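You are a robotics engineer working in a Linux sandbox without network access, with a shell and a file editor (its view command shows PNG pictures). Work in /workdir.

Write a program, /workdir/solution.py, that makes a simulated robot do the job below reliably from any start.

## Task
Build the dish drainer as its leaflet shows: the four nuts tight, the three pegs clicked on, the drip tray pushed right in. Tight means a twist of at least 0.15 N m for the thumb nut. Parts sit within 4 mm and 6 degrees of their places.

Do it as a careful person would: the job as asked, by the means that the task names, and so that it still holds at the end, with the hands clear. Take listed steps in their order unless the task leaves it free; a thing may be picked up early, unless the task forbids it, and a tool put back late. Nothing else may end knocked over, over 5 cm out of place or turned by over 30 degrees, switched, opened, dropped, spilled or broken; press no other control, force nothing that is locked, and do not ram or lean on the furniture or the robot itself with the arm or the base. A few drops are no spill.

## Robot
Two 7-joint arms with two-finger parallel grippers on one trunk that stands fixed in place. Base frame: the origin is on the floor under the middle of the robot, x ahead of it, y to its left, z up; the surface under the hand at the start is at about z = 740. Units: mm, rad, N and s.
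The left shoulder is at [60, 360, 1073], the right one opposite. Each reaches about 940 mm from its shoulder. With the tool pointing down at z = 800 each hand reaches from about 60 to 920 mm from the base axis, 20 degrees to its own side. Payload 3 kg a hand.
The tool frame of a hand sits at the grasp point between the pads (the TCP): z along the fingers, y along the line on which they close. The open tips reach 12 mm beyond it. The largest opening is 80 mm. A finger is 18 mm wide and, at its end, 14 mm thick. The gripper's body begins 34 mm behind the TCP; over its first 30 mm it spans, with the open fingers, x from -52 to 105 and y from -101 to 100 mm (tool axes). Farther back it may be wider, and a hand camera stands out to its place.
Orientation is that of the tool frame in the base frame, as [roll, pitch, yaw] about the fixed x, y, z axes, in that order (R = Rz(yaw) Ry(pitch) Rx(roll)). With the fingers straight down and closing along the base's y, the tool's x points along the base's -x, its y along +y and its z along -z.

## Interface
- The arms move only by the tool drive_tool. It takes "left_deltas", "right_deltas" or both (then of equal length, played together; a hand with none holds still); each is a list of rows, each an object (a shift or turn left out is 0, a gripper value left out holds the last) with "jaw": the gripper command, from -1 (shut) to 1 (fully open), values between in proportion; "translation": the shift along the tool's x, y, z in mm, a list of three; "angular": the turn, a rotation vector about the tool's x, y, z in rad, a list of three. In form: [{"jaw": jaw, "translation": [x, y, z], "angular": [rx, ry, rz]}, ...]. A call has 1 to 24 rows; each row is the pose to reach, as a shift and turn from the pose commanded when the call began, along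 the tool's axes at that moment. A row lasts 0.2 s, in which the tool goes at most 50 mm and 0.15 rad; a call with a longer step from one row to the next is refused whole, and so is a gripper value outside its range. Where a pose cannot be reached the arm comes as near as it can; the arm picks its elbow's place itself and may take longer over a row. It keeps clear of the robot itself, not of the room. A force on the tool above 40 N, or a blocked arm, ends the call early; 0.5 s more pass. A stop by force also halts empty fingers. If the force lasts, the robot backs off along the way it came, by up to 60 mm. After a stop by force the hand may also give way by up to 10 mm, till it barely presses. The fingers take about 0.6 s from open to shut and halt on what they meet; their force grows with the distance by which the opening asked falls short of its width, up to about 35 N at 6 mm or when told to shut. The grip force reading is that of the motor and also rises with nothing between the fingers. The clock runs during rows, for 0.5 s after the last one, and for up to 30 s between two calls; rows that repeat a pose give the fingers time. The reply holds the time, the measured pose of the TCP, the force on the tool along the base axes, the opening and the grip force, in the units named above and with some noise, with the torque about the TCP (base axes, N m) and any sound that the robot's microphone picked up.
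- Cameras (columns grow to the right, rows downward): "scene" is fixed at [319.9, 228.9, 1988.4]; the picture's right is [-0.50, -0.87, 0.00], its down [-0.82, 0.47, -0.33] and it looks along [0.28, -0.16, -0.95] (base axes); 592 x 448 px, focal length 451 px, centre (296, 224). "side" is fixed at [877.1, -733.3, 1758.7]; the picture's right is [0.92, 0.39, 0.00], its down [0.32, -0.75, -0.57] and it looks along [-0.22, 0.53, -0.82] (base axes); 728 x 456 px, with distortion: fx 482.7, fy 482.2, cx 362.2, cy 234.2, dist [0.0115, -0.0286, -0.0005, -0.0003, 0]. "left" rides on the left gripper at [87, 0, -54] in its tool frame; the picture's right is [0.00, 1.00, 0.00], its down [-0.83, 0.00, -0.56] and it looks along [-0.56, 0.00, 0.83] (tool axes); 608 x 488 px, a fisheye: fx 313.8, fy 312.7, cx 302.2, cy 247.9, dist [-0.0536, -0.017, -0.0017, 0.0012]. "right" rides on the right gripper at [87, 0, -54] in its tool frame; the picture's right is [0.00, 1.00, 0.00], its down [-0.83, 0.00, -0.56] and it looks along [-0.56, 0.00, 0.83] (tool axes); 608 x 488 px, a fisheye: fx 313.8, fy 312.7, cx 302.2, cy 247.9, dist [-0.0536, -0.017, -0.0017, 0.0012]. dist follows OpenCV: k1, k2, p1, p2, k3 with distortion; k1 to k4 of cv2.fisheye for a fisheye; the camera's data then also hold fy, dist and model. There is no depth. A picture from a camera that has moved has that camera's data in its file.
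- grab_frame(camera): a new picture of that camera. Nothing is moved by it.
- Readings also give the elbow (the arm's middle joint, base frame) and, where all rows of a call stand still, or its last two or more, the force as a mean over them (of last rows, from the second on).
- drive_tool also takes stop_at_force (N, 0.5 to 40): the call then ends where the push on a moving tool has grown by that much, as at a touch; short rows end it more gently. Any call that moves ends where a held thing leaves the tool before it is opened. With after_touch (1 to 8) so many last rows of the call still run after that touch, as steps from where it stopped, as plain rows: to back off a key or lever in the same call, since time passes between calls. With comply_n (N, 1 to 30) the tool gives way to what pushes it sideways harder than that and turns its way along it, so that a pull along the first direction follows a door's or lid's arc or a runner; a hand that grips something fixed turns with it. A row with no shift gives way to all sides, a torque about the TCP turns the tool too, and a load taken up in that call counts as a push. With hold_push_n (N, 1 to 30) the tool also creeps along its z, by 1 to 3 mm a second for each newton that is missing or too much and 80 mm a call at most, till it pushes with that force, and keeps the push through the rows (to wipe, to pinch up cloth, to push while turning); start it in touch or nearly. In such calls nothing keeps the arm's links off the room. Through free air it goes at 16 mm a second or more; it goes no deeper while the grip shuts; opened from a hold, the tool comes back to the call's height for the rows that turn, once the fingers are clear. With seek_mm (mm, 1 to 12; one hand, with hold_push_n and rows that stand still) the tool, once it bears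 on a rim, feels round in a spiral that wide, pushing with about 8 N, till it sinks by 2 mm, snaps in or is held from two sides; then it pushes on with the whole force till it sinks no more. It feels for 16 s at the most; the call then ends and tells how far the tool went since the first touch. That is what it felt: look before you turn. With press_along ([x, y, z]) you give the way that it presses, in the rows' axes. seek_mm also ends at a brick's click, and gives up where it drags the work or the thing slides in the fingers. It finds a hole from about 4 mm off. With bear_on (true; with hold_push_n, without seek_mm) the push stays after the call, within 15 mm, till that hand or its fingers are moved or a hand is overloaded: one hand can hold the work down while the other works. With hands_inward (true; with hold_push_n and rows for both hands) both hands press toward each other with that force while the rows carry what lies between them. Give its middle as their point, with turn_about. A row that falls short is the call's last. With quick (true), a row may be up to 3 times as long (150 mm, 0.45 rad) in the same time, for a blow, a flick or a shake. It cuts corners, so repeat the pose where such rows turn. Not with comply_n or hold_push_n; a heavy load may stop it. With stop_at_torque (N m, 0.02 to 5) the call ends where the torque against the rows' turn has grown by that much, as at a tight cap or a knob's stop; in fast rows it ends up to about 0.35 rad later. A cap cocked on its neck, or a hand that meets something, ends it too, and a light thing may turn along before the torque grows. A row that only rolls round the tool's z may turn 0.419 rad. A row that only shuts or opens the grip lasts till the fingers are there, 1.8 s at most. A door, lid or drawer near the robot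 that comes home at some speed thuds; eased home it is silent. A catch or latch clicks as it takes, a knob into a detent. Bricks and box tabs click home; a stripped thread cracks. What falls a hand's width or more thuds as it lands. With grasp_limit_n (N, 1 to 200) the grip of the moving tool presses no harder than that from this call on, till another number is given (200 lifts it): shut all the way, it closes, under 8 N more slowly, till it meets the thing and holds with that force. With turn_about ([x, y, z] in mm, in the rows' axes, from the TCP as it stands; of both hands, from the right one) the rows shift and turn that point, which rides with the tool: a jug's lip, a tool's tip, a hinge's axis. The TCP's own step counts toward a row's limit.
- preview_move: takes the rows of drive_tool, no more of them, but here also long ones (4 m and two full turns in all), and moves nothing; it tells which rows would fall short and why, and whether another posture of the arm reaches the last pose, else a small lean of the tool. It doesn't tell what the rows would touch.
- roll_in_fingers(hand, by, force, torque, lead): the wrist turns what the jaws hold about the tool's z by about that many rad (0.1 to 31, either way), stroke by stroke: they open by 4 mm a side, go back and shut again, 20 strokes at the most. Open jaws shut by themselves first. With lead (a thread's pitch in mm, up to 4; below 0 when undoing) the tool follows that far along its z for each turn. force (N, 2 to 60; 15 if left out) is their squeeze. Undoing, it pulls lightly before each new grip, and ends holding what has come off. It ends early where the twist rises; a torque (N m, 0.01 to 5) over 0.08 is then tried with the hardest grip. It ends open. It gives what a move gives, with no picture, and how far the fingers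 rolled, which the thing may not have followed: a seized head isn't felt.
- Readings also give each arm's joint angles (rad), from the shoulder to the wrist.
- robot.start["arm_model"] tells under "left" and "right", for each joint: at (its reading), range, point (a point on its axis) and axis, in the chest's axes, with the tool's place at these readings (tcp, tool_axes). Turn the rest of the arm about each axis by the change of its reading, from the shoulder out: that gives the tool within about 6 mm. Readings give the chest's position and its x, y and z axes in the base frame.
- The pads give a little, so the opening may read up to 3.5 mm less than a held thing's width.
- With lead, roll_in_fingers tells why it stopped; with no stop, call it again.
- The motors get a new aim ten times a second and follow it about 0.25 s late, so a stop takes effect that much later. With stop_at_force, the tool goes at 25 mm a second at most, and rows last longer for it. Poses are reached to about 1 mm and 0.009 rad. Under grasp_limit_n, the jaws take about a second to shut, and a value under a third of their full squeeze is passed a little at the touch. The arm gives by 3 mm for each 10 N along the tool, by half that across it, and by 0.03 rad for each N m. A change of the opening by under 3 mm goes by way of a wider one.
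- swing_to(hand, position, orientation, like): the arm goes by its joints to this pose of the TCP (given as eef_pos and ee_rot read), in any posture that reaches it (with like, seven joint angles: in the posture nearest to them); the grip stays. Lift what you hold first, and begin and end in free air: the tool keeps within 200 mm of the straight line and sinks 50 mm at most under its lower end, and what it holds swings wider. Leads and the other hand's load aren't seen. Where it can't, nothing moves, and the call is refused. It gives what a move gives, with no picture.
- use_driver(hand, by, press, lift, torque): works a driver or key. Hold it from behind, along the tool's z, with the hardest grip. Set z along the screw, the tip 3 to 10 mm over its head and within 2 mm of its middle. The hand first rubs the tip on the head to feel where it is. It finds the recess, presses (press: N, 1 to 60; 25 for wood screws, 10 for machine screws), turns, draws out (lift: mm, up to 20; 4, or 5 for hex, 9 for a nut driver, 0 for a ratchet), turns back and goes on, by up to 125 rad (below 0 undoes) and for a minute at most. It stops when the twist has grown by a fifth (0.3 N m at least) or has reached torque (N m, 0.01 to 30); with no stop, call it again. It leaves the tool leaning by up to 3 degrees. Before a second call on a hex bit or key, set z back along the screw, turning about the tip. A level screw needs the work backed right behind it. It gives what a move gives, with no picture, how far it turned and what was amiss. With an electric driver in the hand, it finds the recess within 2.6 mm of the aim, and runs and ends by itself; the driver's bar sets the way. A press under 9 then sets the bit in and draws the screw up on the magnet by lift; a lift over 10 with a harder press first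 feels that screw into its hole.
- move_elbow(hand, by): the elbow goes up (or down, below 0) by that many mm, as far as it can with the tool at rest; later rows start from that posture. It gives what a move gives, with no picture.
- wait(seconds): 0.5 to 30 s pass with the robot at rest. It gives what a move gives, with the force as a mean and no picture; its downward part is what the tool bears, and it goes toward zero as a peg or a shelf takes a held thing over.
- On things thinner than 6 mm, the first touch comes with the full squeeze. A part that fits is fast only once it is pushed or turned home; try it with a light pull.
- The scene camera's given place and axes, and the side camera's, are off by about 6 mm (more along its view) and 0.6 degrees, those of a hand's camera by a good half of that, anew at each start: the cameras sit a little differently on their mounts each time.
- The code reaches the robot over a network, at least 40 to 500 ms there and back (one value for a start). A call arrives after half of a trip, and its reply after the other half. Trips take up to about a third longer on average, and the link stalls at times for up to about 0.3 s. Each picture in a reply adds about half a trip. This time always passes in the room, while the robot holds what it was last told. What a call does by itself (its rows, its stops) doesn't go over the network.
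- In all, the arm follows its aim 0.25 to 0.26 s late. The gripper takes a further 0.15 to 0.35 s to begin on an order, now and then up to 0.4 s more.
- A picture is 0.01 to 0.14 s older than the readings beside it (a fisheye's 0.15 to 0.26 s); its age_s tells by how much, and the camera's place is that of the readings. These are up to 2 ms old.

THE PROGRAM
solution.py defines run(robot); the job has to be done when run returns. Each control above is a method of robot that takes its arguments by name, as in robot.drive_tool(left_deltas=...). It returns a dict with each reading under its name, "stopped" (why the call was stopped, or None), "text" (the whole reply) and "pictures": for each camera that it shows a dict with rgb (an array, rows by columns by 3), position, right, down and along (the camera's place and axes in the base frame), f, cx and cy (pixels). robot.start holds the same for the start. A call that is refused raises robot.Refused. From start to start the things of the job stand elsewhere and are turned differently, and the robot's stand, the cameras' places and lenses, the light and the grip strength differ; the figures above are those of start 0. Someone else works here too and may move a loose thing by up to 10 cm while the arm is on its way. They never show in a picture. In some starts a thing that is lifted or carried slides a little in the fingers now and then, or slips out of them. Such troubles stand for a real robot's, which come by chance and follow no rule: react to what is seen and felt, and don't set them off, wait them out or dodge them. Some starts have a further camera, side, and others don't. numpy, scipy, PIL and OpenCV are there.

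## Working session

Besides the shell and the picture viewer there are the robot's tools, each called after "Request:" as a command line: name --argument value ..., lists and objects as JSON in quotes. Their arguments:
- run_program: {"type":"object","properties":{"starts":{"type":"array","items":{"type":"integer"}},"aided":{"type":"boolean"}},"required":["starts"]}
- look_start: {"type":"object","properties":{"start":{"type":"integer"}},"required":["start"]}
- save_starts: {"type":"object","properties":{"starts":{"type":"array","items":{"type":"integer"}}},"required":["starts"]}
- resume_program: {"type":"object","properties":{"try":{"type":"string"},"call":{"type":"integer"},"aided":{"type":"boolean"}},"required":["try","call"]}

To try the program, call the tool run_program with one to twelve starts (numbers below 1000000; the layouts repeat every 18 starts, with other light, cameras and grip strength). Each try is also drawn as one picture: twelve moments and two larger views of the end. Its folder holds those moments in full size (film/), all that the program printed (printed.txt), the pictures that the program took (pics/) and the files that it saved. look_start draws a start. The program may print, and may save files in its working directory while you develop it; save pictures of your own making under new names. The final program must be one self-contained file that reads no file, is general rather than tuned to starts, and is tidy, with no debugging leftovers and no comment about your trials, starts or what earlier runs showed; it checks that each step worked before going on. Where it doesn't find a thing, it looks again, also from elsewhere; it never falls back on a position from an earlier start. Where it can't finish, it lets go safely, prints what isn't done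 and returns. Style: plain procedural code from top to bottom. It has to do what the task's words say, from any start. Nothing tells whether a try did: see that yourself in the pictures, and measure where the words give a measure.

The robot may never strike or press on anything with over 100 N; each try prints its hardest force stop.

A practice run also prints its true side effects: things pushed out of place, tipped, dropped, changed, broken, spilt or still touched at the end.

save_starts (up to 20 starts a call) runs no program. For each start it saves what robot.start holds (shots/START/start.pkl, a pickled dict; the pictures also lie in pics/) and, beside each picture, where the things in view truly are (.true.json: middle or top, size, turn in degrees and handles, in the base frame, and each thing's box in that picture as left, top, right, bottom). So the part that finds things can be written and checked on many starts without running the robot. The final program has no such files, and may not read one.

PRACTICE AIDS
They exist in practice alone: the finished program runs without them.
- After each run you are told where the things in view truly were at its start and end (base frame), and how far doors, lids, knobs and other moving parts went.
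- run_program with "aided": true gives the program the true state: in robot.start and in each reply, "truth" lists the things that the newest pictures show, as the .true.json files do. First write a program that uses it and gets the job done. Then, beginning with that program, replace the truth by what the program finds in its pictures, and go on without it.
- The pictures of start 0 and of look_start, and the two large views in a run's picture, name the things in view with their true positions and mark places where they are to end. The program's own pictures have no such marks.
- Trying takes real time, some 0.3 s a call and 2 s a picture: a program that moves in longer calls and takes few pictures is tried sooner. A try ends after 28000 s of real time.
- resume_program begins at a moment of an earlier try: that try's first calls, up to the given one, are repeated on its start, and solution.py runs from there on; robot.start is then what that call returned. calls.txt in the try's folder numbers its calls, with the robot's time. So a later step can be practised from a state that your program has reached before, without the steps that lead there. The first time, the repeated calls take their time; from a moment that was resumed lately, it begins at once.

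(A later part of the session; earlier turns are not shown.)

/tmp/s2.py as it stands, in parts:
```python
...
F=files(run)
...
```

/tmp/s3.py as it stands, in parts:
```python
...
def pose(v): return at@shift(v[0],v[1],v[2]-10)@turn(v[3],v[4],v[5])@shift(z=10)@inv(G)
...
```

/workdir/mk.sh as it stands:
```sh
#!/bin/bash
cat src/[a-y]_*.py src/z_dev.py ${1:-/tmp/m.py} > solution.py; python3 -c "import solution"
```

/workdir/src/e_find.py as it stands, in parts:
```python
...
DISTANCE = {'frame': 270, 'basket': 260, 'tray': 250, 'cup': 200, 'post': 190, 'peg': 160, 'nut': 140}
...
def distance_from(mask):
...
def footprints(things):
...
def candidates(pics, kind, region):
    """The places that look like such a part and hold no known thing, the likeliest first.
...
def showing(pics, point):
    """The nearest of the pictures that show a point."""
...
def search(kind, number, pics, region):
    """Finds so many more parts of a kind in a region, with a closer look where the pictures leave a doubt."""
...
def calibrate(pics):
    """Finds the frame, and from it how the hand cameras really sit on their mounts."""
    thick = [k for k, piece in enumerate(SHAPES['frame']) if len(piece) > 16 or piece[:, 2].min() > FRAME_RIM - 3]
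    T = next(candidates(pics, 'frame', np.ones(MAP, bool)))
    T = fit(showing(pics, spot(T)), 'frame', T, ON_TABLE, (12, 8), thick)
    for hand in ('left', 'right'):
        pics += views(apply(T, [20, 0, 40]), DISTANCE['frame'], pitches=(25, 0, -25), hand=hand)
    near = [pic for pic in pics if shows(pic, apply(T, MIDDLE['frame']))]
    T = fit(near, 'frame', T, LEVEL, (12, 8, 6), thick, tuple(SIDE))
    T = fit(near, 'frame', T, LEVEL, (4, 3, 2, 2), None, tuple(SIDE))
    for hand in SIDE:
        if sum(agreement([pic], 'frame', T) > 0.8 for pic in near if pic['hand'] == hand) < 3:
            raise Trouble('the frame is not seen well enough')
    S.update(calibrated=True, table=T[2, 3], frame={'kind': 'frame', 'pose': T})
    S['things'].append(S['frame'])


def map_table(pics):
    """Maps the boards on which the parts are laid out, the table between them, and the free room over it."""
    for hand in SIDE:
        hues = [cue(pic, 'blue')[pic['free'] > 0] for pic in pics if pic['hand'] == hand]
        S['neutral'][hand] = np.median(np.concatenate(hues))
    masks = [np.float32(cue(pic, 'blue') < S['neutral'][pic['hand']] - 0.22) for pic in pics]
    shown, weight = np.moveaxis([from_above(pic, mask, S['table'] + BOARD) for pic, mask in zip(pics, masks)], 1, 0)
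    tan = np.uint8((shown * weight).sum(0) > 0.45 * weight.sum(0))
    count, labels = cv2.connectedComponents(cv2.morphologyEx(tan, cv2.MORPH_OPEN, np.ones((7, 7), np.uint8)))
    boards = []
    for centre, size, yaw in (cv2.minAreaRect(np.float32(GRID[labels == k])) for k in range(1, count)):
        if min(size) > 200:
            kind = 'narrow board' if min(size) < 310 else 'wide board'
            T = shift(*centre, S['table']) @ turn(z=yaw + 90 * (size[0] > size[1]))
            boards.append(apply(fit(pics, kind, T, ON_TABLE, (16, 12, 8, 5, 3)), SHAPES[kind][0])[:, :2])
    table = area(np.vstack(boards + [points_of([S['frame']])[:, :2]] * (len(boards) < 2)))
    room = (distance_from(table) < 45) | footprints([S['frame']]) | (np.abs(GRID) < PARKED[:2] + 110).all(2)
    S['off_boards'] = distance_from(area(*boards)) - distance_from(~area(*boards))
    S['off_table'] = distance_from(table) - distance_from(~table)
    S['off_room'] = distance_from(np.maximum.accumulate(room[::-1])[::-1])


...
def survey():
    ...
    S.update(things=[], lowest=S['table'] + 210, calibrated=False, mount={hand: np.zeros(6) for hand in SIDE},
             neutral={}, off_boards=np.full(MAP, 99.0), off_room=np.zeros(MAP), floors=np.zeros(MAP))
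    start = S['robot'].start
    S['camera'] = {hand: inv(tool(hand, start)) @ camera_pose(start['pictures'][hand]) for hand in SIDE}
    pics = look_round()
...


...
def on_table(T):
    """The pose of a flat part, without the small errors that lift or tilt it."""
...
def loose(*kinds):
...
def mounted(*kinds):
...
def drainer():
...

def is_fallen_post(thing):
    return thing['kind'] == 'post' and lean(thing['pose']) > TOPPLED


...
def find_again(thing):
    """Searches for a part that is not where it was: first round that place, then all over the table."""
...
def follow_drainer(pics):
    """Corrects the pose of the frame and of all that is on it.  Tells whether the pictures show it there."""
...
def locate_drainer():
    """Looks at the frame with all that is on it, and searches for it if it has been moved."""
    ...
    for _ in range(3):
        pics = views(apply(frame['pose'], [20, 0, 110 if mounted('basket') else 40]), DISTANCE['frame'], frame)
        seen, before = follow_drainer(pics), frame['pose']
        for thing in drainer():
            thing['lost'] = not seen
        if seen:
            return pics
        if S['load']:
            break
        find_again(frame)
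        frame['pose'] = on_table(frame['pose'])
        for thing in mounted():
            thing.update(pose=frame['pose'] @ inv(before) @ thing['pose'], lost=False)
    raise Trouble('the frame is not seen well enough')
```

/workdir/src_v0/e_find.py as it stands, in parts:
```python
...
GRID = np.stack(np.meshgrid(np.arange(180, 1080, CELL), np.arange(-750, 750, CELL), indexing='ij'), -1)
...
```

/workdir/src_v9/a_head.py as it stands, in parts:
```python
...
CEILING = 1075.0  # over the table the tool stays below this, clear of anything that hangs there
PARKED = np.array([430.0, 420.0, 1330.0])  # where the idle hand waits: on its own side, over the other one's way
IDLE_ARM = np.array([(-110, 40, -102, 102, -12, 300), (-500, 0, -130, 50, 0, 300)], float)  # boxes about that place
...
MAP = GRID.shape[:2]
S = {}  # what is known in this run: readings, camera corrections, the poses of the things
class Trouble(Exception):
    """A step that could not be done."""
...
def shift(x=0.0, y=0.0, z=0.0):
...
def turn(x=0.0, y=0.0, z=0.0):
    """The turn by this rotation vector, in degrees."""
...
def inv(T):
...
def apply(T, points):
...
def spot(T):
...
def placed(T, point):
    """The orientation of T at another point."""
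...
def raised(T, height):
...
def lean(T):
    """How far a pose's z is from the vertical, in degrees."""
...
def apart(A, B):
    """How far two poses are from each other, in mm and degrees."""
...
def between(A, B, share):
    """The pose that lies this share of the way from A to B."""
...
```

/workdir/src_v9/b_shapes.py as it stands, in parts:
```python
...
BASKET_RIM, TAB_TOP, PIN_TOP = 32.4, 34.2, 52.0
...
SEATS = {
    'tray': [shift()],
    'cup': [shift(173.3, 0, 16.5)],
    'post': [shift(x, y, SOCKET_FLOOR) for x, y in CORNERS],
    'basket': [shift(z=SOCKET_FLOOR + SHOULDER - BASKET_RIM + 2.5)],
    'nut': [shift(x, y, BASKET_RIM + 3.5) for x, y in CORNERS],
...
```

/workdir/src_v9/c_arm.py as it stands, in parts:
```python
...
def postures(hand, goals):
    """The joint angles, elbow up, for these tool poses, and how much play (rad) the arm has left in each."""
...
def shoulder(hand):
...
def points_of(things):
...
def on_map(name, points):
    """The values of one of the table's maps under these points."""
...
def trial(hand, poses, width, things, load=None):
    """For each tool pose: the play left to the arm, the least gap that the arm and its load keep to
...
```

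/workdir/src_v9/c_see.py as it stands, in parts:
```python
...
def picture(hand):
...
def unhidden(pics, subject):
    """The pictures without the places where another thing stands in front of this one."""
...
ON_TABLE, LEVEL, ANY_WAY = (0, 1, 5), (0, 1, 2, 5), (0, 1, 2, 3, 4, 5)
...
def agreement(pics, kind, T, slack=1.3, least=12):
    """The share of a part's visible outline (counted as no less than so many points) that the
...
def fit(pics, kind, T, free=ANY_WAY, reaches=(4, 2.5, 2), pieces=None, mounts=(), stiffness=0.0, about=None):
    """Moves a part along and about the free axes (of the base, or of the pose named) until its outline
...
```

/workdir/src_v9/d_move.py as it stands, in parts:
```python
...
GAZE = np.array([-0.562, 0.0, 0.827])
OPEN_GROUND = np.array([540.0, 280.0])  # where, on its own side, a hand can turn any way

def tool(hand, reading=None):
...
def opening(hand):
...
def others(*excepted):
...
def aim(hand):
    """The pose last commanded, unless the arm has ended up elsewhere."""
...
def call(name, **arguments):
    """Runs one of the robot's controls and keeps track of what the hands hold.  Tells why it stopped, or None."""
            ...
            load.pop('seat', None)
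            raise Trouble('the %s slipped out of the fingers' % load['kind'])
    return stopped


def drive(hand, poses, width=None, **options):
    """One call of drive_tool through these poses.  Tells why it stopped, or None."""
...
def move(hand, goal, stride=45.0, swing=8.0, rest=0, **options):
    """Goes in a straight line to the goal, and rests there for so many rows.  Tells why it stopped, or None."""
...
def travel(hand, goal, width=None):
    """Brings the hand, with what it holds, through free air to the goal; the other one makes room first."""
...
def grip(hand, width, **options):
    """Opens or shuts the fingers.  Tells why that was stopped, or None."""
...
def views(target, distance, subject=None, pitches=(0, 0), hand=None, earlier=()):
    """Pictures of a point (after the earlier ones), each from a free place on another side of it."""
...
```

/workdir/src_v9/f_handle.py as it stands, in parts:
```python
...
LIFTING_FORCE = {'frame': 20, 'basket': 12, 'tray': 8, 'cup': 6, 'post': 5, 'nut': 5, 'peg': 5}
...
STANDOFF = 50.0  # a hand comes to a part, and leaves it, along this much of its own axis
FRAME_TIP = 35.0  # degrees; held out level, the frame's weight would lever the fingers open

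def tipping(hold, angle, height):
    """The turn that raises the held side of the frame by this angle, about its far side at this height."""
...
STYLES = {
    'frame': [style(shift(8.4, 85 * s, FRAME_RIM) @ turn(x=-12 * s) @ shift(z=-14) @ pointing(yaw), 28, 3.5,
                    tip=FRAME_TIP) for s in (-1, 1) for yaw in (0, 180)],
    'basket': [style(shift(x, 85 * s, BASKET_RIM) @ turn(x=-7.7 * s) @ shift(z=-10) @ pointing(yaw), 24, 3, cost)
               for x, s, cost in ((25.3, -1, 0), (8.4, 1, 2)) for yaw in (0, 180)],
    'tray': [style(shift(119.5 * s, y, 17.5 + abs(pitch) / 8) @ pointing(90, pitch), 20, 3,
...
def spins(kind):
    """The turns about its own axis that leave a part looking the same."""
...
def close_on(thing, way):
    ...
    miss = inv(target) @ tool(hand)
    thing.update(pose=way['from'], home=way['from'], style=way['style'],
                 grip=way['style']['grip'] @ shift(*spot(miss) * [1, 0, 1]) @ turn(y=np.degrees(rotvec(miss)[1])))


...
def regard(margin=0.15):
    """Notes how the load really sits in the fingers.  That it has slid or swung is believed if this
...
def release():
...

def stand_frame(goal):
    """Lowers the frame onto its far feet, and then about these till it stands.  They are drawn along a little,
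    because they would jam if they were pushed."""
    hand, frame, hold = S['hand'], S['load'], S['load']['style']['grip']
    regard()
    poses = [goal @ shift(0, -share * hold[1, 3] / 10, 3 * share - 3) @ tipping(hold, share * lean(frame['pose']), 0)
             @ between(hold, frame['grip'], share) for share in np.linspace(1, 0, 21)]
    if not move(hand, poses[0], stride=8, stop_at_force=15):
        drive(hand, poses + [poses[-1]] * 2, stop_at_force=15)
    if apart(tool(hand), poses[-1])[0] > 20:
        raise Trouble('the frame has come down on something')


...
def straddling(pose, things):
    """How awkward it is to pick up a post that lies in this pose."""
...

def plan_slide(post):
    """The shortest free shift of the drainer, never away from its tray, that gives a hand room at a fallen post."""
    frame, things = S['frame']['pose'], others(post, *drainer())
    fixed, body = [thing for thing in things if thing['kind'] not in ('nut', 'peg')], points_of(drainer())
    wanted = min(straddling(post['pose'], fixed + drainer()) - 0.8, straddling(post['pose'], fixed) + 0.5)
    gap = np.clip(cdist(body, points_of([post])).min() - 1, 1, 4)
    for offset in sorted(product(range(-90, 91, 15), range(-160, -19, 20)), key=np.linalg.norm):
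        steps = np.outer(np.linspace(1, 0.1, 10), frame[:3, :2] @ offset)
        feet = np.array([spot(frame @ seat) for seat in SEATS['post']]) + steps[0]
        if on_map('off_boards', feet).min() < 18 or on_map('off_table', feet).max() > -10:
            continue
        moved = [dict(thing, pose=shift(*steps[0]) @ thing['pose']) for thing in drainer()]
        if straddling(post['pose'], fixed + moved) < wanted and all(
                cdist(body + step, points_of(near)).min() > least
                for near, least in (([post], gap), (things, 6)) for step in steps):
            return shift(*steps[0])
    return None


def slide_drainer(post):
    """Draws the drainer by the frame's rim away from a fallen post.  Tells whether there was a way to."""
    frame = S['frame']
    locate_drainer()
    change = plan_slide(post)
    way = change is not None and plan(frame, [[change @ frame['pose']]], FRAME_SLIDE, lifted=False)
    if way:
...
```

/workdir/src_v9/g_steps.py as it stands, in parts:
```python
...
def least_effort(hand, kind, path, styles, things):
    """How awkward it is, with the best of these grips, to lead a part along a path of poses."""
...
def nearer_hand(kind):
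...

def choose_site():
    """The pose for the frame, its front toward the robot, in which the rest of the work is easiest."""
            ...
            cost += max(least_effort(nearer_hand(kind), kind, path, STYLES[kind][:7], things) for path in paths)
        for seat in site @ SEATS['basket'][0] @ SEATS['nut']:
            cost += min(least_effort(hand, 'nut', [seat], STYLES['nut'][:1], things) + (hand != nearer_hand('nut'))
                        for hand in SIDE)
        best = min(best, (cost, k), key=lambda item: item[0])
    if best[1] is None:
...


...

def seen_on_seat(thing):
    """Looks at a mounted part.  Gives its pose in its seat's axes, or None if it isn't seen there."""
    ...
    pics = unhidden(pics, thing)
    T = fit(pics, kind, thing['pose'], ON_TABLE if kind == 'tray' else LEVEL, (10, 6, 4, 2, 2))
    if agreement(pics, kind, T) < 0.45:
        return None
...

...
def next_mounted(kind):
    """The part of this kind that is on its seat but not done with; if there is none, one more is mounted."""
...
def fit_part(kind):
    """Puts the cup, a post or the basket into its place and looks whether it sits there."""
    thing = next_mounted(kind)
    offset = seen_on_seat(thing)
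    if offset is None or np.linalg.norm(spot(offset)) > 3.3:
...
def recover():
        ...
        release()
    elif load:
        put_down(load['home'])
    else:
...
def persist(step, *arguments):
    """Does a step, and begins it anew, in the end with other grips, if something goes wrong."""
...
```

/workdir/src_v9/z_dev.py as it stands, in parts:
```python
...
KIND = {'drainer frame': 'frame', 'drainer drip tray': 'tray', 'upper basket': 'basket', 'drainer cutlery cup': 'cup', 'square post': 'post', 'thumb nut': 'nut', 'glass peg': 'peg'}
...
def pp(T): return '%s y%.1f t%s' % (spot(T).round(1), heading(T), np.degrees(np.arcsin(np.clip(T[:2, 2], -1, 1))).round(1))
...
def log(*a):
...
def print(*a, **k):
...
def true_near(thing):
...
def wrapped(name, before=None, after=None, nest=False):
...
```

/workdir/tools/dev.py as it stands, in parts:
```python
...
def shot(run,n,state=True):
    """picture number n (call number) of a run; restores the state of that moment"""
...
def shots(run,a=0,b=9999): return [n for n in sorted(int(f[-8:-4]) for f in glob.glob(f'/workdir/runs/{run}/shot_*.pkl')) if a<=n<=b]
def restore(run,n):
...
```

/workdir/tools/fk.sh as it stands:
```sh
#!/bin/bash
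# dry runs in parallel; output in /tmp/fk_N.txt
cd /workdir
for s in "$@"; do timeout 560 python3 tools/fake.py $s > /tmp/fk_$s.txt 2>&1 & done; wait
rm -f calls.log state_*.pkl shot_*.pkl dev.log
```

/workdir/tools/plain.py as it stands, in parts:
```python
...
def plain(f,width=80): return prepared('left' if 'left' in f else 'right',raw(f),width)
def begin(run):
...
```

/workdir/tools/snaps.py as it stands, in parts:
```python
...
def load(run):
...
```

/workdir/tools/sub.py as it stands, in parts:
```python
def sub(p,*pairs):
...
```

```bash
cd /workdir; python3 - <<'E'
import sys; sys.path.insert(0,'tools')
from sub import sub
sub('src/e_find.py',
("""    T = next(candidates(pics, 'frame', np.ones(MAP, bool)))
    T = fit(showing(pics, spot(T)), 'frame', T, ON_TABLE, (12, 8), thick)
""","""    poses = [fit(pics, 'frame', T, ON_TABLE, (12, 8), thick)
             for T in islice(candidates(pics, 'frame', S['off_room'] == 0), 8)]
    T = max(poses, key=lambda T: agreement(showing(pics, spot(T)), 'frame', T, 3, least=400))
"""),
("""    room = (distance_from(table) < 45) | footprints([S['frame']]) | (np.abs(GRID) < PARKED[:2] + 110).all(2)
""","""    room = (distance_from(table) < 45) | footprints([S['frame']]) | (np.abs(GRID) < PARKED[:2] + 110).all(2)
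"""),
("""             neutral={}, off_boards=np.full(MAP, 99.0), off_room=np.zeros(MAP), floors=np.zeros(MAP))
""","""             neutral={}, off_boards=np.full(MAP, 99.0), floors=np.zeros(MAP),
             off_room=distance_from(np.abs(GRID[..., 1]) < PARKED[1] + 110))
"""),
("""        pics = views(apply(frame['pose'], [20, 0, 110 if mounted('basket') else 40]), DISTANCE['frame'], frame)
        seen, before = follow_drainer(pics), frame['pose']
        for thing in drainer():
            thing['lost'] = not seen
        if seen:
            return pics
        if S['load']:
            break
        find_again(frame)
        frame['pose'] = on_table(frame['pose'])
        for thing in mounted():
            thing.update(pose=frame['pose'] @ inv(before) @ thing['pose'], lost=False)
""","""        if frame.get('lost'):
            before = frame['pose']
            find_again(frame)
            frame['pose'] = on_table(frame['pose'])
            for thing in mounted():
                thing.update(pose=frame['pose'] @ inv(before) @ thing['pose'], lost=False)
        pics = views(apply(frame['pose'], [20, 0, 110 if mounted('basket') else 40]), DISTANCE['frame'], frame)
        if follow_drainer(pics):
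            return pics
        doubt_drainer()
        if S['load']:
            break
"""),
("""def is_fallen_post(thing):""","""def doubt_drainer():
    \"\"\"Notes that the frame, with all that is on it, has to be searched for.\"\"\"
    for thing in drainer():
        thing['lost'] = True


def is_fallen_post(thing):"""))
sub('src/d_move.py',
("""            raise Trouble('the %s slipped out of the fingers' % load['kind'])
""","""            raise Trouble('the %s slipped out of the fingers' % load['kind'])
        if load['kind'] == 'basket' and opening(S['hand']) > LEVERED_OPEN and not load['hangs']:
            load['hangs'] = True
            raise Trouble('the basket has swung down in the fingers')
"""),
("""OPEN_GROUND = ""","""LEVERED_OPEN = 11.0  # the basket's rim opens the fingers wider than this only if it has swung down in them
OPEN_GROUND = """))
sub('src/f_handle.py',
("""style=way['style'],
""","""style=way['style'], hangs=False,
"""),
("""FRAME_TIP = ""","""HANGING = 80.0  # degrees; so steeply the basket hangs from its rim once it has swung down
FRAME_TIP = """),
("""def stand_frame(goal):
    \"\"\"Lowers the frame onto its far feet, and then about these till it stands.  They are drawn along a little,
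    because they would jam if they were pushed.\"\"\"
    hand, frame, hold = S['hand'], S['load'], S['load']['style']['grip']
    regard()
    poses = [goal @ shift(0, -share * hold[1, 3] / 10, 3 * share - 3) @ tipping(hold, share * lean(frame['pose']), 0)
             @ between(hold, frame['grip'], share) for share in np.linspace(1, 0, 21)]
    if not move(hand, poses[0], stride=8, stop_at_force=15):
        drive(hand, poses + [poses[-1]] * 2, stop_at_force=15)
    if apart(tool(hand), poses[-1])[0] > 20:
        raise Trouble('the frame has come down on something')
""","""def laying(goal, angle, drag):
    \"\"\"The tool poses that lower a load, which is tipped by this angle, about its far side till it is level.
    That side is drawn along by so much, because it would jam if it were pushed.\"\"\"
    hold = S['load']['style']['grip']
    return [goal @ shift(0, -share * drag * np.sign(hold[1, 3]), 3 * share - 3) @ tipping(hold, share * angle, 0)
            @ between(hold, S['load']['grip'], share) for share in np.linspace(1, 0, 21)]


def stand_frame(goal):
    \"\"\"Lowers the frame onto its far feet, and then about these till it stands.\"\"\"
    regard()
    hand, poses = S['hand'], laying(goal, lean(S['load']['pose']), 8.5)
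    if not move(hand, poses[0], stride=8, stop_at_force=15):
        drive(hand, poses + [poses[-1]] * 2, stop_at_force=15)
    if apart(tool(hand), poses[-1])[0] > 20:
        raise Trouble('the frame has come down on something')


def lay_back():
    \"\"\"Lifts a basket that hangs from the fingers clear of the posts, and lays it down just before its old place.\"\"\"
    hand, basket, hold = S['hand'], S['load'], S['load']['style']['grip']
    side = np.sign(hold[1, 3])
    rim = shift(0, 85 * side, BASKET_RIM)
    basket['grip'] = rim @ turn(x=-side * HANGING) @ inv(rim) @ hold
    stages = [placed(aim(hand), [*spot(aim(hand))[:2], CEILING])]
    if trial(hand, stages, 40, drainer(), basket)[1][0] < 25:
        stages = [shift(x, 0, z) @ stages[0] for x, z in ((0, 65), (-110, 65), (-110, 0))]
    if any(move(hand, T, stride=10, stop_at_force=LIFTING_FORCE['basket']) for T in stages):
        raise Trouble('the basket is caught on something')
    goal = shift(x=-70) @ basket['home']
    poses = laying(goal, HANGING, 35)
    travel(hand, raised(poses[0], 25))
    if not move(hand, poses[0], stride=8, stop_at_force=10):
        drive(hand, poses, stop_at_force=10)
    release()
    basket.update(pose=goal, lost=True)
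    doubt_drainer()
"""),
("""def plan_slide(post):""","""def can_slide(step, things, gap):
    \"\"\"Whether the drainer can be shifted by this step on the bare table, and keeps this gap to the things.\"\"\"
    feet, body = (S['frame']['pose'] @ SEATS['post'])[:, :3, 3] + step, points_of(drainer())
    return (on_map('off_boards', feet).min() > 18 and on_map('off_table', feet).max() < -10
            and all(cdist(body + part, points_of(things)).min() > gap for part in np.linspace(step, step / 10, 10)))


def plan_slide(post):"""),
("""    fixed, body = [thing for thing in things if thing['kind'] not in ('nut', 'peg')], points_of(drainer())
""","""    fixed = [thing for thing in things if thing['kind'] not in ('nut', 'peg')]
"""),
("""cdist(body, points_of([post])).min() - 1, 1, 4)""","""cdist(points_of(drainer()), points_of([post])).min() - 1, 1, 4)"""),
("""        steps = np.outer(np.linspace(1, 0.1, 10), frame[:3, :2] @ offset)
        feet = np.array([spot(frame @ seat) for seat in SEATS['post']]) + steps[0]
        if on_map('off_boards', feet).min() < 18 or on_map('off_table', feet).max() > -10:
            continue
        moved = [dict(thing, pose=shift(*steps[0]) @ thing['pose']) for thing in drainer()]
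        if straddling(post['pose'], fixed + moved) < wanted and all(
                cdist(body + step, points_of(near)).min() > least
                for near, least in (([post], gap), (things, 6)) for step in steps):
            return shift(*steps[0])
    return None


def slide_drainer(post):
    \"\"\"Draws the drainer by the frame's rim away from a fallen post.  Tells whether there was a way to.\"\"\"
    frame = S['frame']
    locate_drainer()
    change = plan_slide(post)
    way""","""        step = frame[:3, :2] @ offset
        moved = [dict(thing, pose=shift(*step) @ thing['pose']) for thing in drainer()]
        if (can_slide(step, [post], gap) and straddling(post['pose'], fixed + moved) < wanted
                and can_slide(step, things, 6)):
            return shift(*step)
    return None


def plan_return():
    \"\"\"The longest free shift of the drainer back toward its site, or None.\"\"\"
    steps = np.outer([1, 0.8, 0.6, 0.4], (spot(S['site']) - spot(S['frame']['pose'])) * [1, 1, 0])
    return next((shift(*step) for step in steps if can_slide(step, others(*drainer()), 6)), None)


def slide_drainer(post=None):
    \"\"\"Draws the drainer by its rim away from a fallen post, or else back to its site.  Tells whether it could.\"\"\"
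    frame = S['frame']
    locate_drainer()
    change = plan_slide(post) if post else plan_return()
    way"""))
sub('src/g_steps.py',
("""def choose_site():""","""def nut_effort(site, things):
    \"\"\"How awkward it is to turn the four nuts if the frame stands in this pose.\"\"\"
    return sum(min(least_effort(hand, 'nut', [seat], STYLES['nut'][:1], things) + (hand != nearer_hand('nut'))
                   for hand in SIDE) for seat in site @ SEATS['basket'][0] @ SEATS['nut'])


def choose_site():"""),
("""        for seat in site @ SEATS['basket'][0] @ SEATS['nut']:
            cost += min(least_effort(hand, 'nut', [seat], STYLES['nut'][:1], things) + (hand != nearer_hand('nut'))
                        for hand in SIDE)
        best = min(best, (cost, k), key""","""        best = min(best, (cost + nut_effort(site, things), k), key"""),
("""    T = fit(pics, kind, thing['pose'], ON_TABLE if kind == 'tray' else LEVEL, (10, 6, 4, 2, 2))
""","""    T = tray_pose(pics, thing['pose']) if kind == 'tray' else fit(pics, kind, thing['pose'], LEVEL, (10, 6, 4, 2, 2))
"""),
("""def seen_on_seat(thing):""","""def tray_pose(pics, last):
    \"\"\"The pose of the tray between the runners: about the last one, unless it is clearly seen farther out.\"\"\"
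    poses = [fit(pics, 'tray', last @ shift(y=-out), ON_TABLE, (10, 6, 4, 2, 2)) for out in range(0, 121, 12)]
    return max(poses, key=lambda T: agreement(pics, 'tray', T) - 0.1 * (T is not poses[0]))


def seen_on_seat(thing):"""),
("""    thing = next_mounted(kind)
    offset""","""    if kind == 'basket' and loose(kind) and nut_effort(S['frame']['pose'], []) > nut_effort(S['site'], []) + 3:
        slide_drainer()
    thing = next_mounted(kind)
    offset"""),
("""    elif load:
        put_down""","""    elif load and load['hangs']:
        lay_back()
    elif load:
        put_down"""))
E
awk 'length>120' src/[a-y]_*.py; ./mk.sh /tmp/m0.py; cat tools/hook_stage.py | head -60; grep -n "locate(frame\|locate(S\['frame\|locate_drainer()" src/[a-y]_*.py
```

```text
def stage_post(case):
    F = S['frame']['pose']; c = shift(z=-83.5)
    goal = F @ [shift(20, 128, 8) @ turn(y=90) @ c, shift(232, 0, 16) @ turn(x=90) @ c, shift(30, 135, 5) @ turn(x=33), shift(60, 20, 78) @ turn(z=40) @ turn(y=90) @ c][case]
    post = min(loose('post'), key=urgency); S['tried'] = []
    locate(post)
    for h in (5, 25, 45, 70, 100, 130):
        goals = [raised(goal, h)] + [raised(goal @ shift(z=167) @ turn(x=180), h)] * (case != 2)
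        if plan(post, [[g] for g in goals]): break
    way = take(post, [[g] for g in goals])
    if not way: return log('TEST no staging')
    travel(S['hand'], goals[way['path']] @ way['spin'] @ post['grip'])
    log('TEST DROP', case, h, pp(post['pose']))
    release()
    post.update(lost=True, pose=raised(post['pose'], ground(points_of([post])).max() - points_of([post])[:, 2].min()))
def stage_nut():
    nut = min(loose('nut'), key=lambda t: (plan(t, [[t['pose']]], STYLES['nut'][3:4] + STYLES['nut'][11:12]) or {'cost': 99})['cost'])
    spots = [spot(p) for p in free_places(nut)]; old = STYLES['nut']; extra = grips_at((0, 0, 7.5), 8, (112, 122, 133), 40, 25)
    stages = [[shift(*p + [0, 0, h]) @ turn(z=yaw) @ turn(y=a) for p in spots for yaw in range(0, 360, 60)] for a, h in ((72, 12.2), (155, 21.3))]
    stages[0] = [T for T in stages[0] if plan(dict(nut, pose=raised(T @ turn(y=18), 0.6)), [[p, raised(p, 45)] for p in stages[1]], extra, things=others(nut))]
    for places, a, h in zip(stages, (18, 25), (0.6, -2.5)):
        STYLES['nut'] = extra if h < 0 else old
        way = places and take(nut, [[p, raised(p, 45)] for p in places]); STYLES['nut'] = old
        if not way: return log('TEST no nut staging', len(places))
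        put_down(places[way['path']] @ way['spin']); nut['pose'] = raised(places[way['path']] @ turn(y=a), h)
    nut.update(lost=True); log('TEST nut flipped'); S['tried'] = []
    seats = [S['frame']['pose'] @ SEATS['basket'][0] @ s for s in SEATS['nut']]
    find_lost(); locate(nut); log('room', make_room(nut, [[s, raised(s, 45)] for s in seats[1::2]])); locate(nut)
    log('seat plans', [(plan(nut, [[s, raised(s, 45)]]) or {}).get('cost') for s in seats])
wrapped('rake', lambda t: log('rake?'), lambda r, t: log('raked', r, pp(t['pose'])), nest=True)
wrapped('slide_drainer', lambda t: log('slide?'), lambda r, t: log('slid', r, pp(S['frame']['pose'])), nest=True)
wrapped('find_again', None, lambda r, t: log('again', t['kind'], pp(t['pose']), true_near(t)))
def build():
    k = int(10 * abs(S['robot'].start['left_eef_pos'][0] + S['robot'].start['right_eef_pos'][1])) % 2
    try:
        persist(survey); persist(place_frame); persist(fit_tray); persist(fit_part, 'cup')
        persist(stage_post, 2 + k); persist(fit_part, 'post')
        persist(stage_post, k); persist(fit_part, 'post')
        persist(fit_tray)
        persist(stage_nut); persist(park)
    except Exception:
        log(traceback.format_exc()); raise
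src/e_find.py:532:def locate_drainer():
src/f_handle.py:415:    locate_drainer()
src/f_handle.py:424:        locate_drainer()
src/f_handle.py:449:            checked = locate_drainer()
src/g_steps.py:95:    locate(frame)
src/g_steps.py:111:        locate_drainer()
src/g_steps.py:161:        locate_drainer()
src/g_steps.py:391:        locate_drainer()
```

```bash
cd /workdir; python3 - <<'E'
import sys; sys.path.insert(0,'tools')
from sub import sub
sub('src/f_handle.py',("""        stages = [shift(x, 0, z) @ stages[0] for x, z in ((0, 65), (-110, 65), (-110, 0))]
""","""        rise = 65 * (stages[0][0, 3] < OPEN_SKY)
        stages = [shift(x, 0, z) @ stages[0] for x, z in ((0, rise), (-110, rise), (-110, 0))]
"""))
sub('src/a_head.py',("""PARKED = ""","""OPEN_SKY = 650.0  # nearer to the robot than this x the tool may go higher if it has to
PARKED = """))
E
./mk.sh /tmp/m0.py; cat > /tmp/s1.py <<'E'
import sys; sys.path.insert(0,'/workdir/tools')
from plain import *
class Stop(Exception): pass
def one(run):
    pics=begin(run); t0=time.time()
    def v(target,*a,**k): print(run,target.round(),'%.1fs'%(time.time()-t0),flush=True); raise Stop
    solution.views=v
    try: calibrate(pics)
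    except Stop: pass
import multiprocessing as mp
mp.Pool(2).map(one,[os.path.basename(d) for d in sorted(glob.glob('/workdir/runs/038_*'))],1)
E
python3 /tmp/s1.py; cat > /tmp/s4.py <<'E'
from s2 import *
import re,multiprocessing as mp
def normal(d):
    run=os.path.basename(d); L=[l for l in open(d+'/dev.log') if 'on seat tray' in l]
    for l in L:
        n=int(re.search(r'#(\d+)',l).group(1)); restore(run,n); P=[shot(run,k) for k in shots(run,0,n)[-2:]]
        tray=mounted('tray')[0]; solution.log=lambda *a:None; follow_drainer(P); P=unhidden(P,tray)
        poses=[fit(P,'tray',tray['pose']@shift(y=-o),ON_TABLE,(10,6,4,2,2)) for o in range(0,121,12)]
        A=[(agreement(P,'tray',T),(inv(S['frame']['pose'])@T)[1,3]) for T in poses]
        print(run,n,'%.2f %.1f'%A[0],'other %.2f %.1f'%max(a for a in A if a[1]<A[0][1]-2),flush=True)
fr=shift(677.6,126.1,741.1)@turn(z=-78.8); S['frame']['pose']=fr; tray={'kind':'tray','pose':fr,'seat':0}; S['things']=[S['frame'],tray]
for a,b in ((156,157),(161,162),(169,170)):
    P=unhidden([plain(F[a]),plain(F[b])],tray); T=tray_pose(P,fr); print(pp(inv(fr)@T),agreement(P,'tray',T),agreement(P,'tray',fit(P,'tray',fr,ON_TABLE,(10,6,4,2,2))))
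mp.Pool(2).map(normal,[d for d in sorted(glob.glob('/workdir/runs/03[0-7]_*')) if glob.glob(d+'/shot_*') and glob.glob(d+'/state_*')],1)
E
cd /tmp; time python3 s4.py
```

```text
038_start1013 [719. -47. 780.] 2.0s
038_start1012 [595.  -2. 780.] 2.1s
038_start1014 [528.  57. 780.] 1.9s
038_start1015 [488.  19. 780.] 2.1s
038_start1016 [680.  49. 780.] 1.9s
038_start1017 [642.  24. 780.] 2.1s
038_start1018 [731.  56. 780.] 2.1s
038_start1019 [678. -98. 780.] 2.2s
038_start1020 [492. -74. 780.] 2.4s
038_start1021 [607.  92. 780.] 2.1s
038_start1022 [ 462. -112.  780.] 2.0s
038_start1023 [596.  85. 780.] 1.9s
[  0.8 -43.9   0. ] y0.9 t[0. 0.] 0.9119865180278437 0.25637270640051457
[  0.7 -39.4   0. ] y0.8 t[0. 0.] 0.7698373545076411 0.15941575643857472
[  0.5 -39.7   0. ] y1.0 t[0. 0.] 0.7916254431306583 0.5363419978360626
030_start41 180 0.63 1.3 other 0.15 -7.6
030_start44 138 0.92 1.0 other 0.11 -87.2
030_start41 819 0.83 0.7 other 0.08 -27.8
030_start44 682 0.97 1.7 other 0.12 -112.2
030_start51 151 0.78 2.7 other 0.24 -3.4
030_start54 225 0.74 2.9 other 0.52 -3.1
030_start51 764 0.94 0.3 other 0.09 -21.6
030_start55 150 0.76 2.8 other 0.53 -3.2
030_start56 220 0.92 1.0 other 0.10 -86.5
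030_start55 765 0.79 2.7 other 0.51 -4.7
031_start57 165 0.84 1.1 other 0.28 -4.7
031_start59 172 0.85 1.2 other 0.35 -3.5
031_start60 180 0.74 1.7 other 0.35 -3.3
031_start64 293 0.75 0.6 other 0.44 -2.4
033_start1000 211 0.85 1.6 other 0.05 -26.8
033_start1001 193 0.86 1.4 other 0.07 -28.5
033_start1001 799 0.99 0.9 other 0.05 -26.3
033_start1000 774 0.98 1.0 other 0.06 -27.4
033_start1002 176 0.82 1.5 other 0.21 -5.3
033_start1003 170 0.63 0.5 other 0.43 -2.9
033_start1002 779 0.98 1.2 other 0.05 -25.4
033_start1003 1037 0.76 1.8 other 0.06 -23.6
033_start1004 168 0.82 1.2 other 0.05 -26.4
033_start1004 768 0.96 0.5 other 0.03 -28.3
033_start1005 179 0.75 2.7 other 0.40 -3.4
033_start1005 855 0.78 2.1 other 0.05 -110.9
033_start1006 209 0.78 2.1 other 0.33 -3.8
033_start1006 806 0.90 1.9 other 0.05 -25.1
033_start1007 174 0.81 2.1 other 0.45 -3.6
033_start1008 259 0.79 2.4 other 0.31 -2.9
033_start1007 759 0.94 2.6 other 0.12 -16.6
033_start1008 859 0.94 1.2 other 0.20 -8.1
033_start1009 155 0.94 1.4 other 0.46 -4.5
033_start1010 197 0.82 1.9 other 0.30 -4.1
033_start1009 731 0.96 0.2 other 0.12 -18.2
033_start1010 742 0.84 2.1 other 0.08 -97.8
033_start1011 150 0.83 1.7 other 0.39 -2.3
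034_start2000 188 0.76 1.6 other 0.23 -3.3
034_start2001 165 0.90 1.4 other 0.29 -4.1
034_start2002 180 0.96 1.0 other 0.36 -1.6
034_start2003 176 0.88 1.3 other 0.29 -4.4
034_start2004 191 0.81 1.6 other 0.26 -5.9
034_start2005 161 0.83 0.7 other 0.07 -32.1
034_start2006 146 0.78 1.5 other 0.31 -1.8
034_start2007 168 0.80 1.5 other 0.44 -3.9
034_start2008 254 0.67 2.0 other 0.26 -4.3
034_start2009 176 0.91 1.2 other 0.33 -3.4
034_start2010 148 0.74 2.0 other 0.36 -3.6
034_start2011 198 0.82 1.6 other 0.35 -5.1
037_start3000 166 0.74 1.1 other 0.19 -5.6
037_start3001 197 0.90 1.6 other 0.34 -5.0
037_start3002 206 0.93 1.0 other 0.23 -5.2
037_start3001 465 0.94 1.4 other 0.55 -3.7
037_start3002 502 0.84 1.7 other 0.31 -3.8
037_start3003 132 0.74 1.2 other 0.10 -118.2
037_start3004 218 0.81 1.9 other 0.34 -3.8
037_start3003 379 0.77 1.3 other 0.48 -4.1
037_start3004 516 0.74 1.8 other 0.40 -4.3
037_start3005 137 0.93 1.2 other 0.12 -23.6
037_start3005 425 0.93 2.0 other 0.53 -3.0
real	0m12.078s
user	0m20.682s
sys	0m0.688s
```

```bash
cd /workdir; cat > tools/hook_swing.py <<'E'


wrapped('slide_drainer', lambda *a: log('slide?'), lambda r, *a: log('slid', r, pp(S['frame']['pose']), 'nut effort', nut_effort(S['frame']['pose'], []), nut_effort(S['site'], [])), nest=True)
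wrapped('find_again', None, lambda r, t: log('again', t['kind'], pp(t['pose']), true_near(t)))
def tell(tag):
    picture(S['hand']); log('TEST', tag, 'w', opening(S['hand']), [(t['name'], t['centre'], t['yaw'], t['tilt']) for t in S['truth'] if KIND.get(t['name']) in ('frame', 'basket')])
_hover0, _release0 = hover, release
def release():
    if S['load']['hangs']: tell('before release')
    _release0()
def hover(base, seat, height):
    if S['load']['kind'] == 'basket' and S.setdefault('swings', 0) < 2:
        S['swings'] += 1; hand = S['hand']
        place = raised(base['pose'] @ seat @ shift(y=-28), height + 10) if S['swings'] == 1 else raised(S['load']['home'], 190)
        travel(hand, place @ S['load']['grip'])
        try:
            for n in (14, 9, 6, 4):
                grip(hand, 0, grasp_limit_n=n); call('wait', seconds=1); log('TEST weak', n, opening(hand))
            S['load']['hangs'] = True
            raise Trouble('forced')
        finally:
            if S['load']: call('wait', seconds=2); tell('swung')
    return _hover0(base, seat, height)
def displace():
    site = S['site']; S['site'] = placed(site, [715, site[1, 3], site[2, 3]])
    try: slide_drainer()
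    finally: S['site'] = site
def build():
    try:
        persist(survey); persist(place_frame); persist(fit_tray)
        for _ in range(4): persist(fit_part, 'post')
        persist(displace); persist(fit_part, 'basket'); persist(fit_tray); persist(park)
    except Exception:
        log(traceback.format_exc()); raise
E
./mk.sh tools/hook_swing.py; tools/fk.sh 2 5; grep -A70 "== displace" /tmp/fk_2.txt | cut -c1-200; tail -n 5 /tmp/fk_5.txt
```

```text
 323.9 #119  == displace
 323.9 #119  slide?
 323.9 #119    LOCATE DRAINER
 323.9 #119    drainer [0. 0. 0.] y0.0 t[0. 0.] 1
 333.3 #123    closed right frame cost 0.8 pitch 12 w 3.5 path 0
 341.2 #126    LOCATE DRAINER
 341.2 #126    drainer [0. 0. 0.] y0.0 t[0. 0.] 1
 341.2 #126  slid True [715. -42. 740.] y-90.0 t[0. 0.] nut effort 1.7804776633221522 1.7804776633223711
 341.2 #126  == fit_part basket
 341.2 #126  located basket [866.5 381.4 748. ] y-87.0 t[0. 0.] 1.00 
 358.2 #132  closed left basket cost 0.5 pitch 8 w 3 path 0
 360.7 #133  regard [ 0.  0. -0.] r[-0. -0.  0.] 1.00 
 370.4 #138  Traceback (most recent call last):
  File "/workdir/solution.py", line 2389, in hover
    grip(hand, 0, grasp_limit_n=n); call('wait', seconds=1); log('TEST weak', n, opening(hand))
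                                    ~~~~^^^^^^^^^^^^^^^^^^^
  File "/workdir/solution.py", line 2363, in _call_text
    try: return _call(name, **k)
                ~~~~~^^^^^^^^^^^
  File "/workdir/solution.py", line 2309, in g
    try: r = f(*a, **k)
             ~^^^^^^^^^
  File "/workdir/solution.py", line 626, in call
    S['reading'] = getattr(S['robot'], name)(**arguments)
                   ~~~~~~~^^^^^^^^^^^^^^^^^^
AttributeError: 'Fake' object has no attribute 'wait'

During handling of the above exception, another exception occurred:

Traceback (most recent call last):
  File "/workdir/solution.py", line 2403, in build
    persist(displace); persist(fit_part, 'basket'); persist(fit_tray); persist(park)
                       ~~~~~~~^^^^^^^^^^^^^^^^^^^^
  File "/workdir/tools/fake.py", line 53, in persist
    try: return step(*a)
                ~~~~^^^^
  File "/workdir/solution.py", line 2090, in fit_part
    thing = next_mounted(kind)
  File "/workdir/solution.py", line 2082, in next_mounted
    mount(kind)
    ~~~~~^^^^^^
  File "/workdir/solution.py", line 2066, in mount
    goal = hover(base_of(kind), seat, ENTRY[kind] + (8 if kind == 'basket' else 20))
  File "/workdir/solution.py", line 2393, in hover
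    if S['load']: call('wait', seconds=2); tell('swung')
                  ~~~~^^^^^^^^^^^^^^^^^^^
  File "/workdir/solution.py", line 2363, in _call_text
    try: return _call(name, **k)
                ~~~~~^^^^^^^^^^^
  File "/workdir/solution.py", line 2309, in g
    try: r = f(*a, **k)
             ~^^^^^^^^^
  File "/workdir/solution.py", line 626, in call
    S['reading'] = getattr(S['robot'], name)(**arguments)
                   ~~~~~~~^^^^^^^^^^^^^^^^^^
AttributeError: 'Fake' object has no attribute 'wait'

Traceback (most recent call last):
  File "/workdir/solution.py", line 2389, in hover
    grip(hand, 0, grasp_limit_n=n); call('wait', seconds=1); log('TEST weak', n, opening(hand))
                                    ~~~~^^^^^^^^^^^^^^^^^^^
  File "/workdir/solution.py", line 2363, in _call_text
    try: return _call(name, **k)
                ~~~~~^^^^^^^^^^^
  File "/workdir/solution.py", line 2309, in g
    try: r = f(*a, **k)
             ~^^^^^^^^^
  File "/workdir/solution.py", line 626, in call
    S['reading'] = getattr(S['robot'], name)(**arguments)
                   ~~~~~~~^^^^^^^^^^^^^^^^^^
AttributeError: 'Fake' object has no attribute 'wait'
             ~^^^^^^^^^
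  File "/workdir/solution.py", line 626, in call
    S['reading'] = getattr(S['robot'], name)(**arguments)
                   ~~~~~~~^^^^^^^^^^^^^^^^^^
AttributeError: 'Fake' object has no attribute 'wait'
```

```bash
cd /workdir; cat tools/fake.py; cat > /tmp/s5.py <<'E'
from s2 import *
fr=shift(677.6,126.1,741.1)@turn(z=-78.8); S['frame']['pose']=fr; S['things']=[S['frame'],{'kind':'nut','pose':shift(300,-200,741)},{'kind':'basket','pose':fr@SEATS['basket'][0],'seat':0}]
print(nut_effort(fr,[]),nut_effort(shift(622.7,41.6,741.1)@turn(z=-99),[]),shoulder('left'),shoulder('right'))
for x in range(740,830,10):
    T=shift(x,6,932)@spins('nut')@STYLES['nut'][0]['grip']
    print(x,[(postures(h,T)[1].max().round(2),postures(h,T@shift(z=-50))[1].max().round(2),postures(h,T@shift(z=-25))[1].max().round(2)) for h in SIDE])
E
cd /tmp; python3 s5.py
```

```text
"""kinematic dry run of the planner"""
from dev import *
import solution as sol
class Fake:
    class Refused(Exception): pass
    def __init__(s):
        s.start=dict(START0); s.r={k:v for k,v in START0.items() if k!='pictures'}; s.T={h:tool(h,START0) for h in SIDE}; s.total=0; s.narrow=0
    def drive_tool(s,**k):
        h=L if 'left_deltas' in k else R; rows=k[h+'_deltas']; r=s.r=dict(s.r); assert 1<=len(rows)<=24
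        pt,pa=np.zeros(3),np.zeros(3)
        for row in rows:
            t,a=np.array(row.get('translation',[0,0,0])),np.array(row.get('angular',[0,0,0]))
            d=(Rotation.from_rotvec(pa).inv()*Rotation.from_rotvec(a)).magnitude()
            assert np.linalg.norm(t-pt)<=50 and d<=(0.419 if not a[:2].any() else 0.15),(t-pt,d)
            pt,pa=t,a
            if 'jaw' in row: r[h+'_gripper_width']=max((row['jaw']+1)*40,s.narrow if row['jaw']==-1 else 0)
        s.T[h]=s.T[h]@placed(turn(*np.degrees(a)),t); q,play=postures(h,[s.T[h]])
        if play[0]<0.0: print('   PLAY',h,pp(s.T[h]),play,q)
        r[h+'_eef_pos']=spot(s.T[h]).tolist(); r[h+'_ee_rot']=Rotation.from_matrix(s.T[h][:3,:3]).as_euler('xyz').tolist(); r[h+'_joint angles']=q[0].tolist()
        r[h+'_elbow']=forward(h,q)[1][0,3].tolist(); r['time_s']+=len(rows)*0.2+0.9; r['stopped']=None; r['text']='heard: snap' if k.get('stop_at_force')==13 else ''
        if k.get('stop_at_force')==3: r['stopped']='force on the tool changed'
        r[h+'_moment']=[0,0,0.3*(r[h+'_gripper_width']>20)]
        if 'stop_at_torque' in k:
            s.total+=a[2]
            if s.total>38: s.total=0; r['stopped']='torque grew'
        return r
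def dry(st):
    pics,things=calibrated(st,'survey','calib'); rob=Fake()
    S.update(robot=rob,reading=rob.r,things=things,frame=things[0],load=None,hand=L,lowest=740,floors=np.zeros(GRID.shape[:2]),neutral={},aim={h:tool(h,START0) for h in SIDE},calls=0)
    map_table(pics)
    note_holders()
    for t in loose('nut','peg'): t['pose']=shift(*spot(t['pose']))
    for k,T in pickle.load(open('tools/fine.pkl','rb'))[st]: things[k]['pose']=T
    sol.survey=lambda:None
    sol.persist(place_frame); fast=os.environ.get('ONLY')
    sol.place_frame=lambda:None
    build(); report()
LYING={'nut':40,'peg':100}
sol.picture=lambda h:{'tool':tool(h)}; sol.unhidden=lambda p,t:p; sol.agreement=lambda *a,**k:1.0; _fit=sol.fit; sol.fit=lambda pics,kind,T,*a,**k:_fit(pics,kind,T,*a,**k) if 'board' in kind else T
sol.pose_near=lambda pics,kind,T,*a:(T,1.0)
sol.views=lambda *a,**k:[None]
_c=sol.close_on
def co(t,way): S['robot'].narrow=way['style']['narrow']; _c(t,way)
sol.close_on=co
_l=sol.lower
def lo(goal,entry): _l(goal,entry); move(S['hand'],raised(aim(S['hand']),4+5.7*(S['load']['kind']=='nut' and entry>5))); return True
sol.lower=lo
os.chdir('/workdir')
sol.persist=lambda step,*a: (log('==',step.__name__,*a),step(*a))[1] if not S.get('retry') else None
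def persist(step,*a):
    log('==',step.__name__,*a); S['tried']=[]
    for k in range(3):
        try: return step(*a)
        except Trouble as e: print('SETBACK',e); sol.recover()
    raise Trouble
sol.persist=persist
_s=sol.seen_on_seat
def ss(t):
    if t['kind']!='tray': t['pose']=base_of(t['kind'])['pose']@SEATS[t['kind']][t['seat']]@shift(z=5*(t['kind']=='nut' and 'done' not in t))
    return _s(t)
sol.seen_on_seat=ss
if __name__=='__main__':
    for st in map(int,sys.argv[1:]):
        t0=time.time(); print('######',st)
        try: dry(st)
        except Trouble: print('FAILED',st)
        print('###### cpu',time.time()-t0,'sim',S['reading']['time_s'])
inf 1.621155314744926 [  59.86  360.12 1073.  ] [  60.14 -359.88 1073.  ]
740 [(np.float64(0.36), np.float64(0.28), np.float64(0.32)), (np.float64(0.4), np.float64(0.33), np.float64(0.37))]
750 [(np.float64(0.26), np.float64(0.17), np.float64(0.22)), (np.float64(0.32), np.float64(0.23), np.float64(0.28))]
760 [(np.float64(0.15), np.float64(0.02), np.float64(0.1)), (np.float64(0.22), np.float64(0.11), np.float64(0.17))]
770 [(np.float64(-0.02), np.float64(-0.52), np.float64(-0.13)), (np.float64(0.09), np.float64(-0.1), np.float64(0.02))]
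780 [(np.float64(-0.78), np.float64(-1.73), np.float64(-0.94)), (np.float64(-0.19), np.float64(-1.13), np.float64(-0.51))]
790 [(np.float64(-1.88), np.float64(-2.55), np.float64(-2.18)), (np.float64(-1.36), np.float64(-2.11), np.float64(-1.73))]
800 [(np.float64(-2.72), np.float64(-3.38), np.float64(-3.01)), (np.float64(-2.27), np.float64(-2.94), np.float64(-2.57))]
810 [(np.float64(-3.56), np.float64(-4.22), np.float64(-3.85)), (np.float64(-3.12), np.float64(-3.78), np.float64(-3.41))]
820 [(np.float64(-4.41), np.float64(-5.06), np.float64(-4.7)), (np.float64(-3.97), np.float64(-4.62), np.float64(-4.26))]
```

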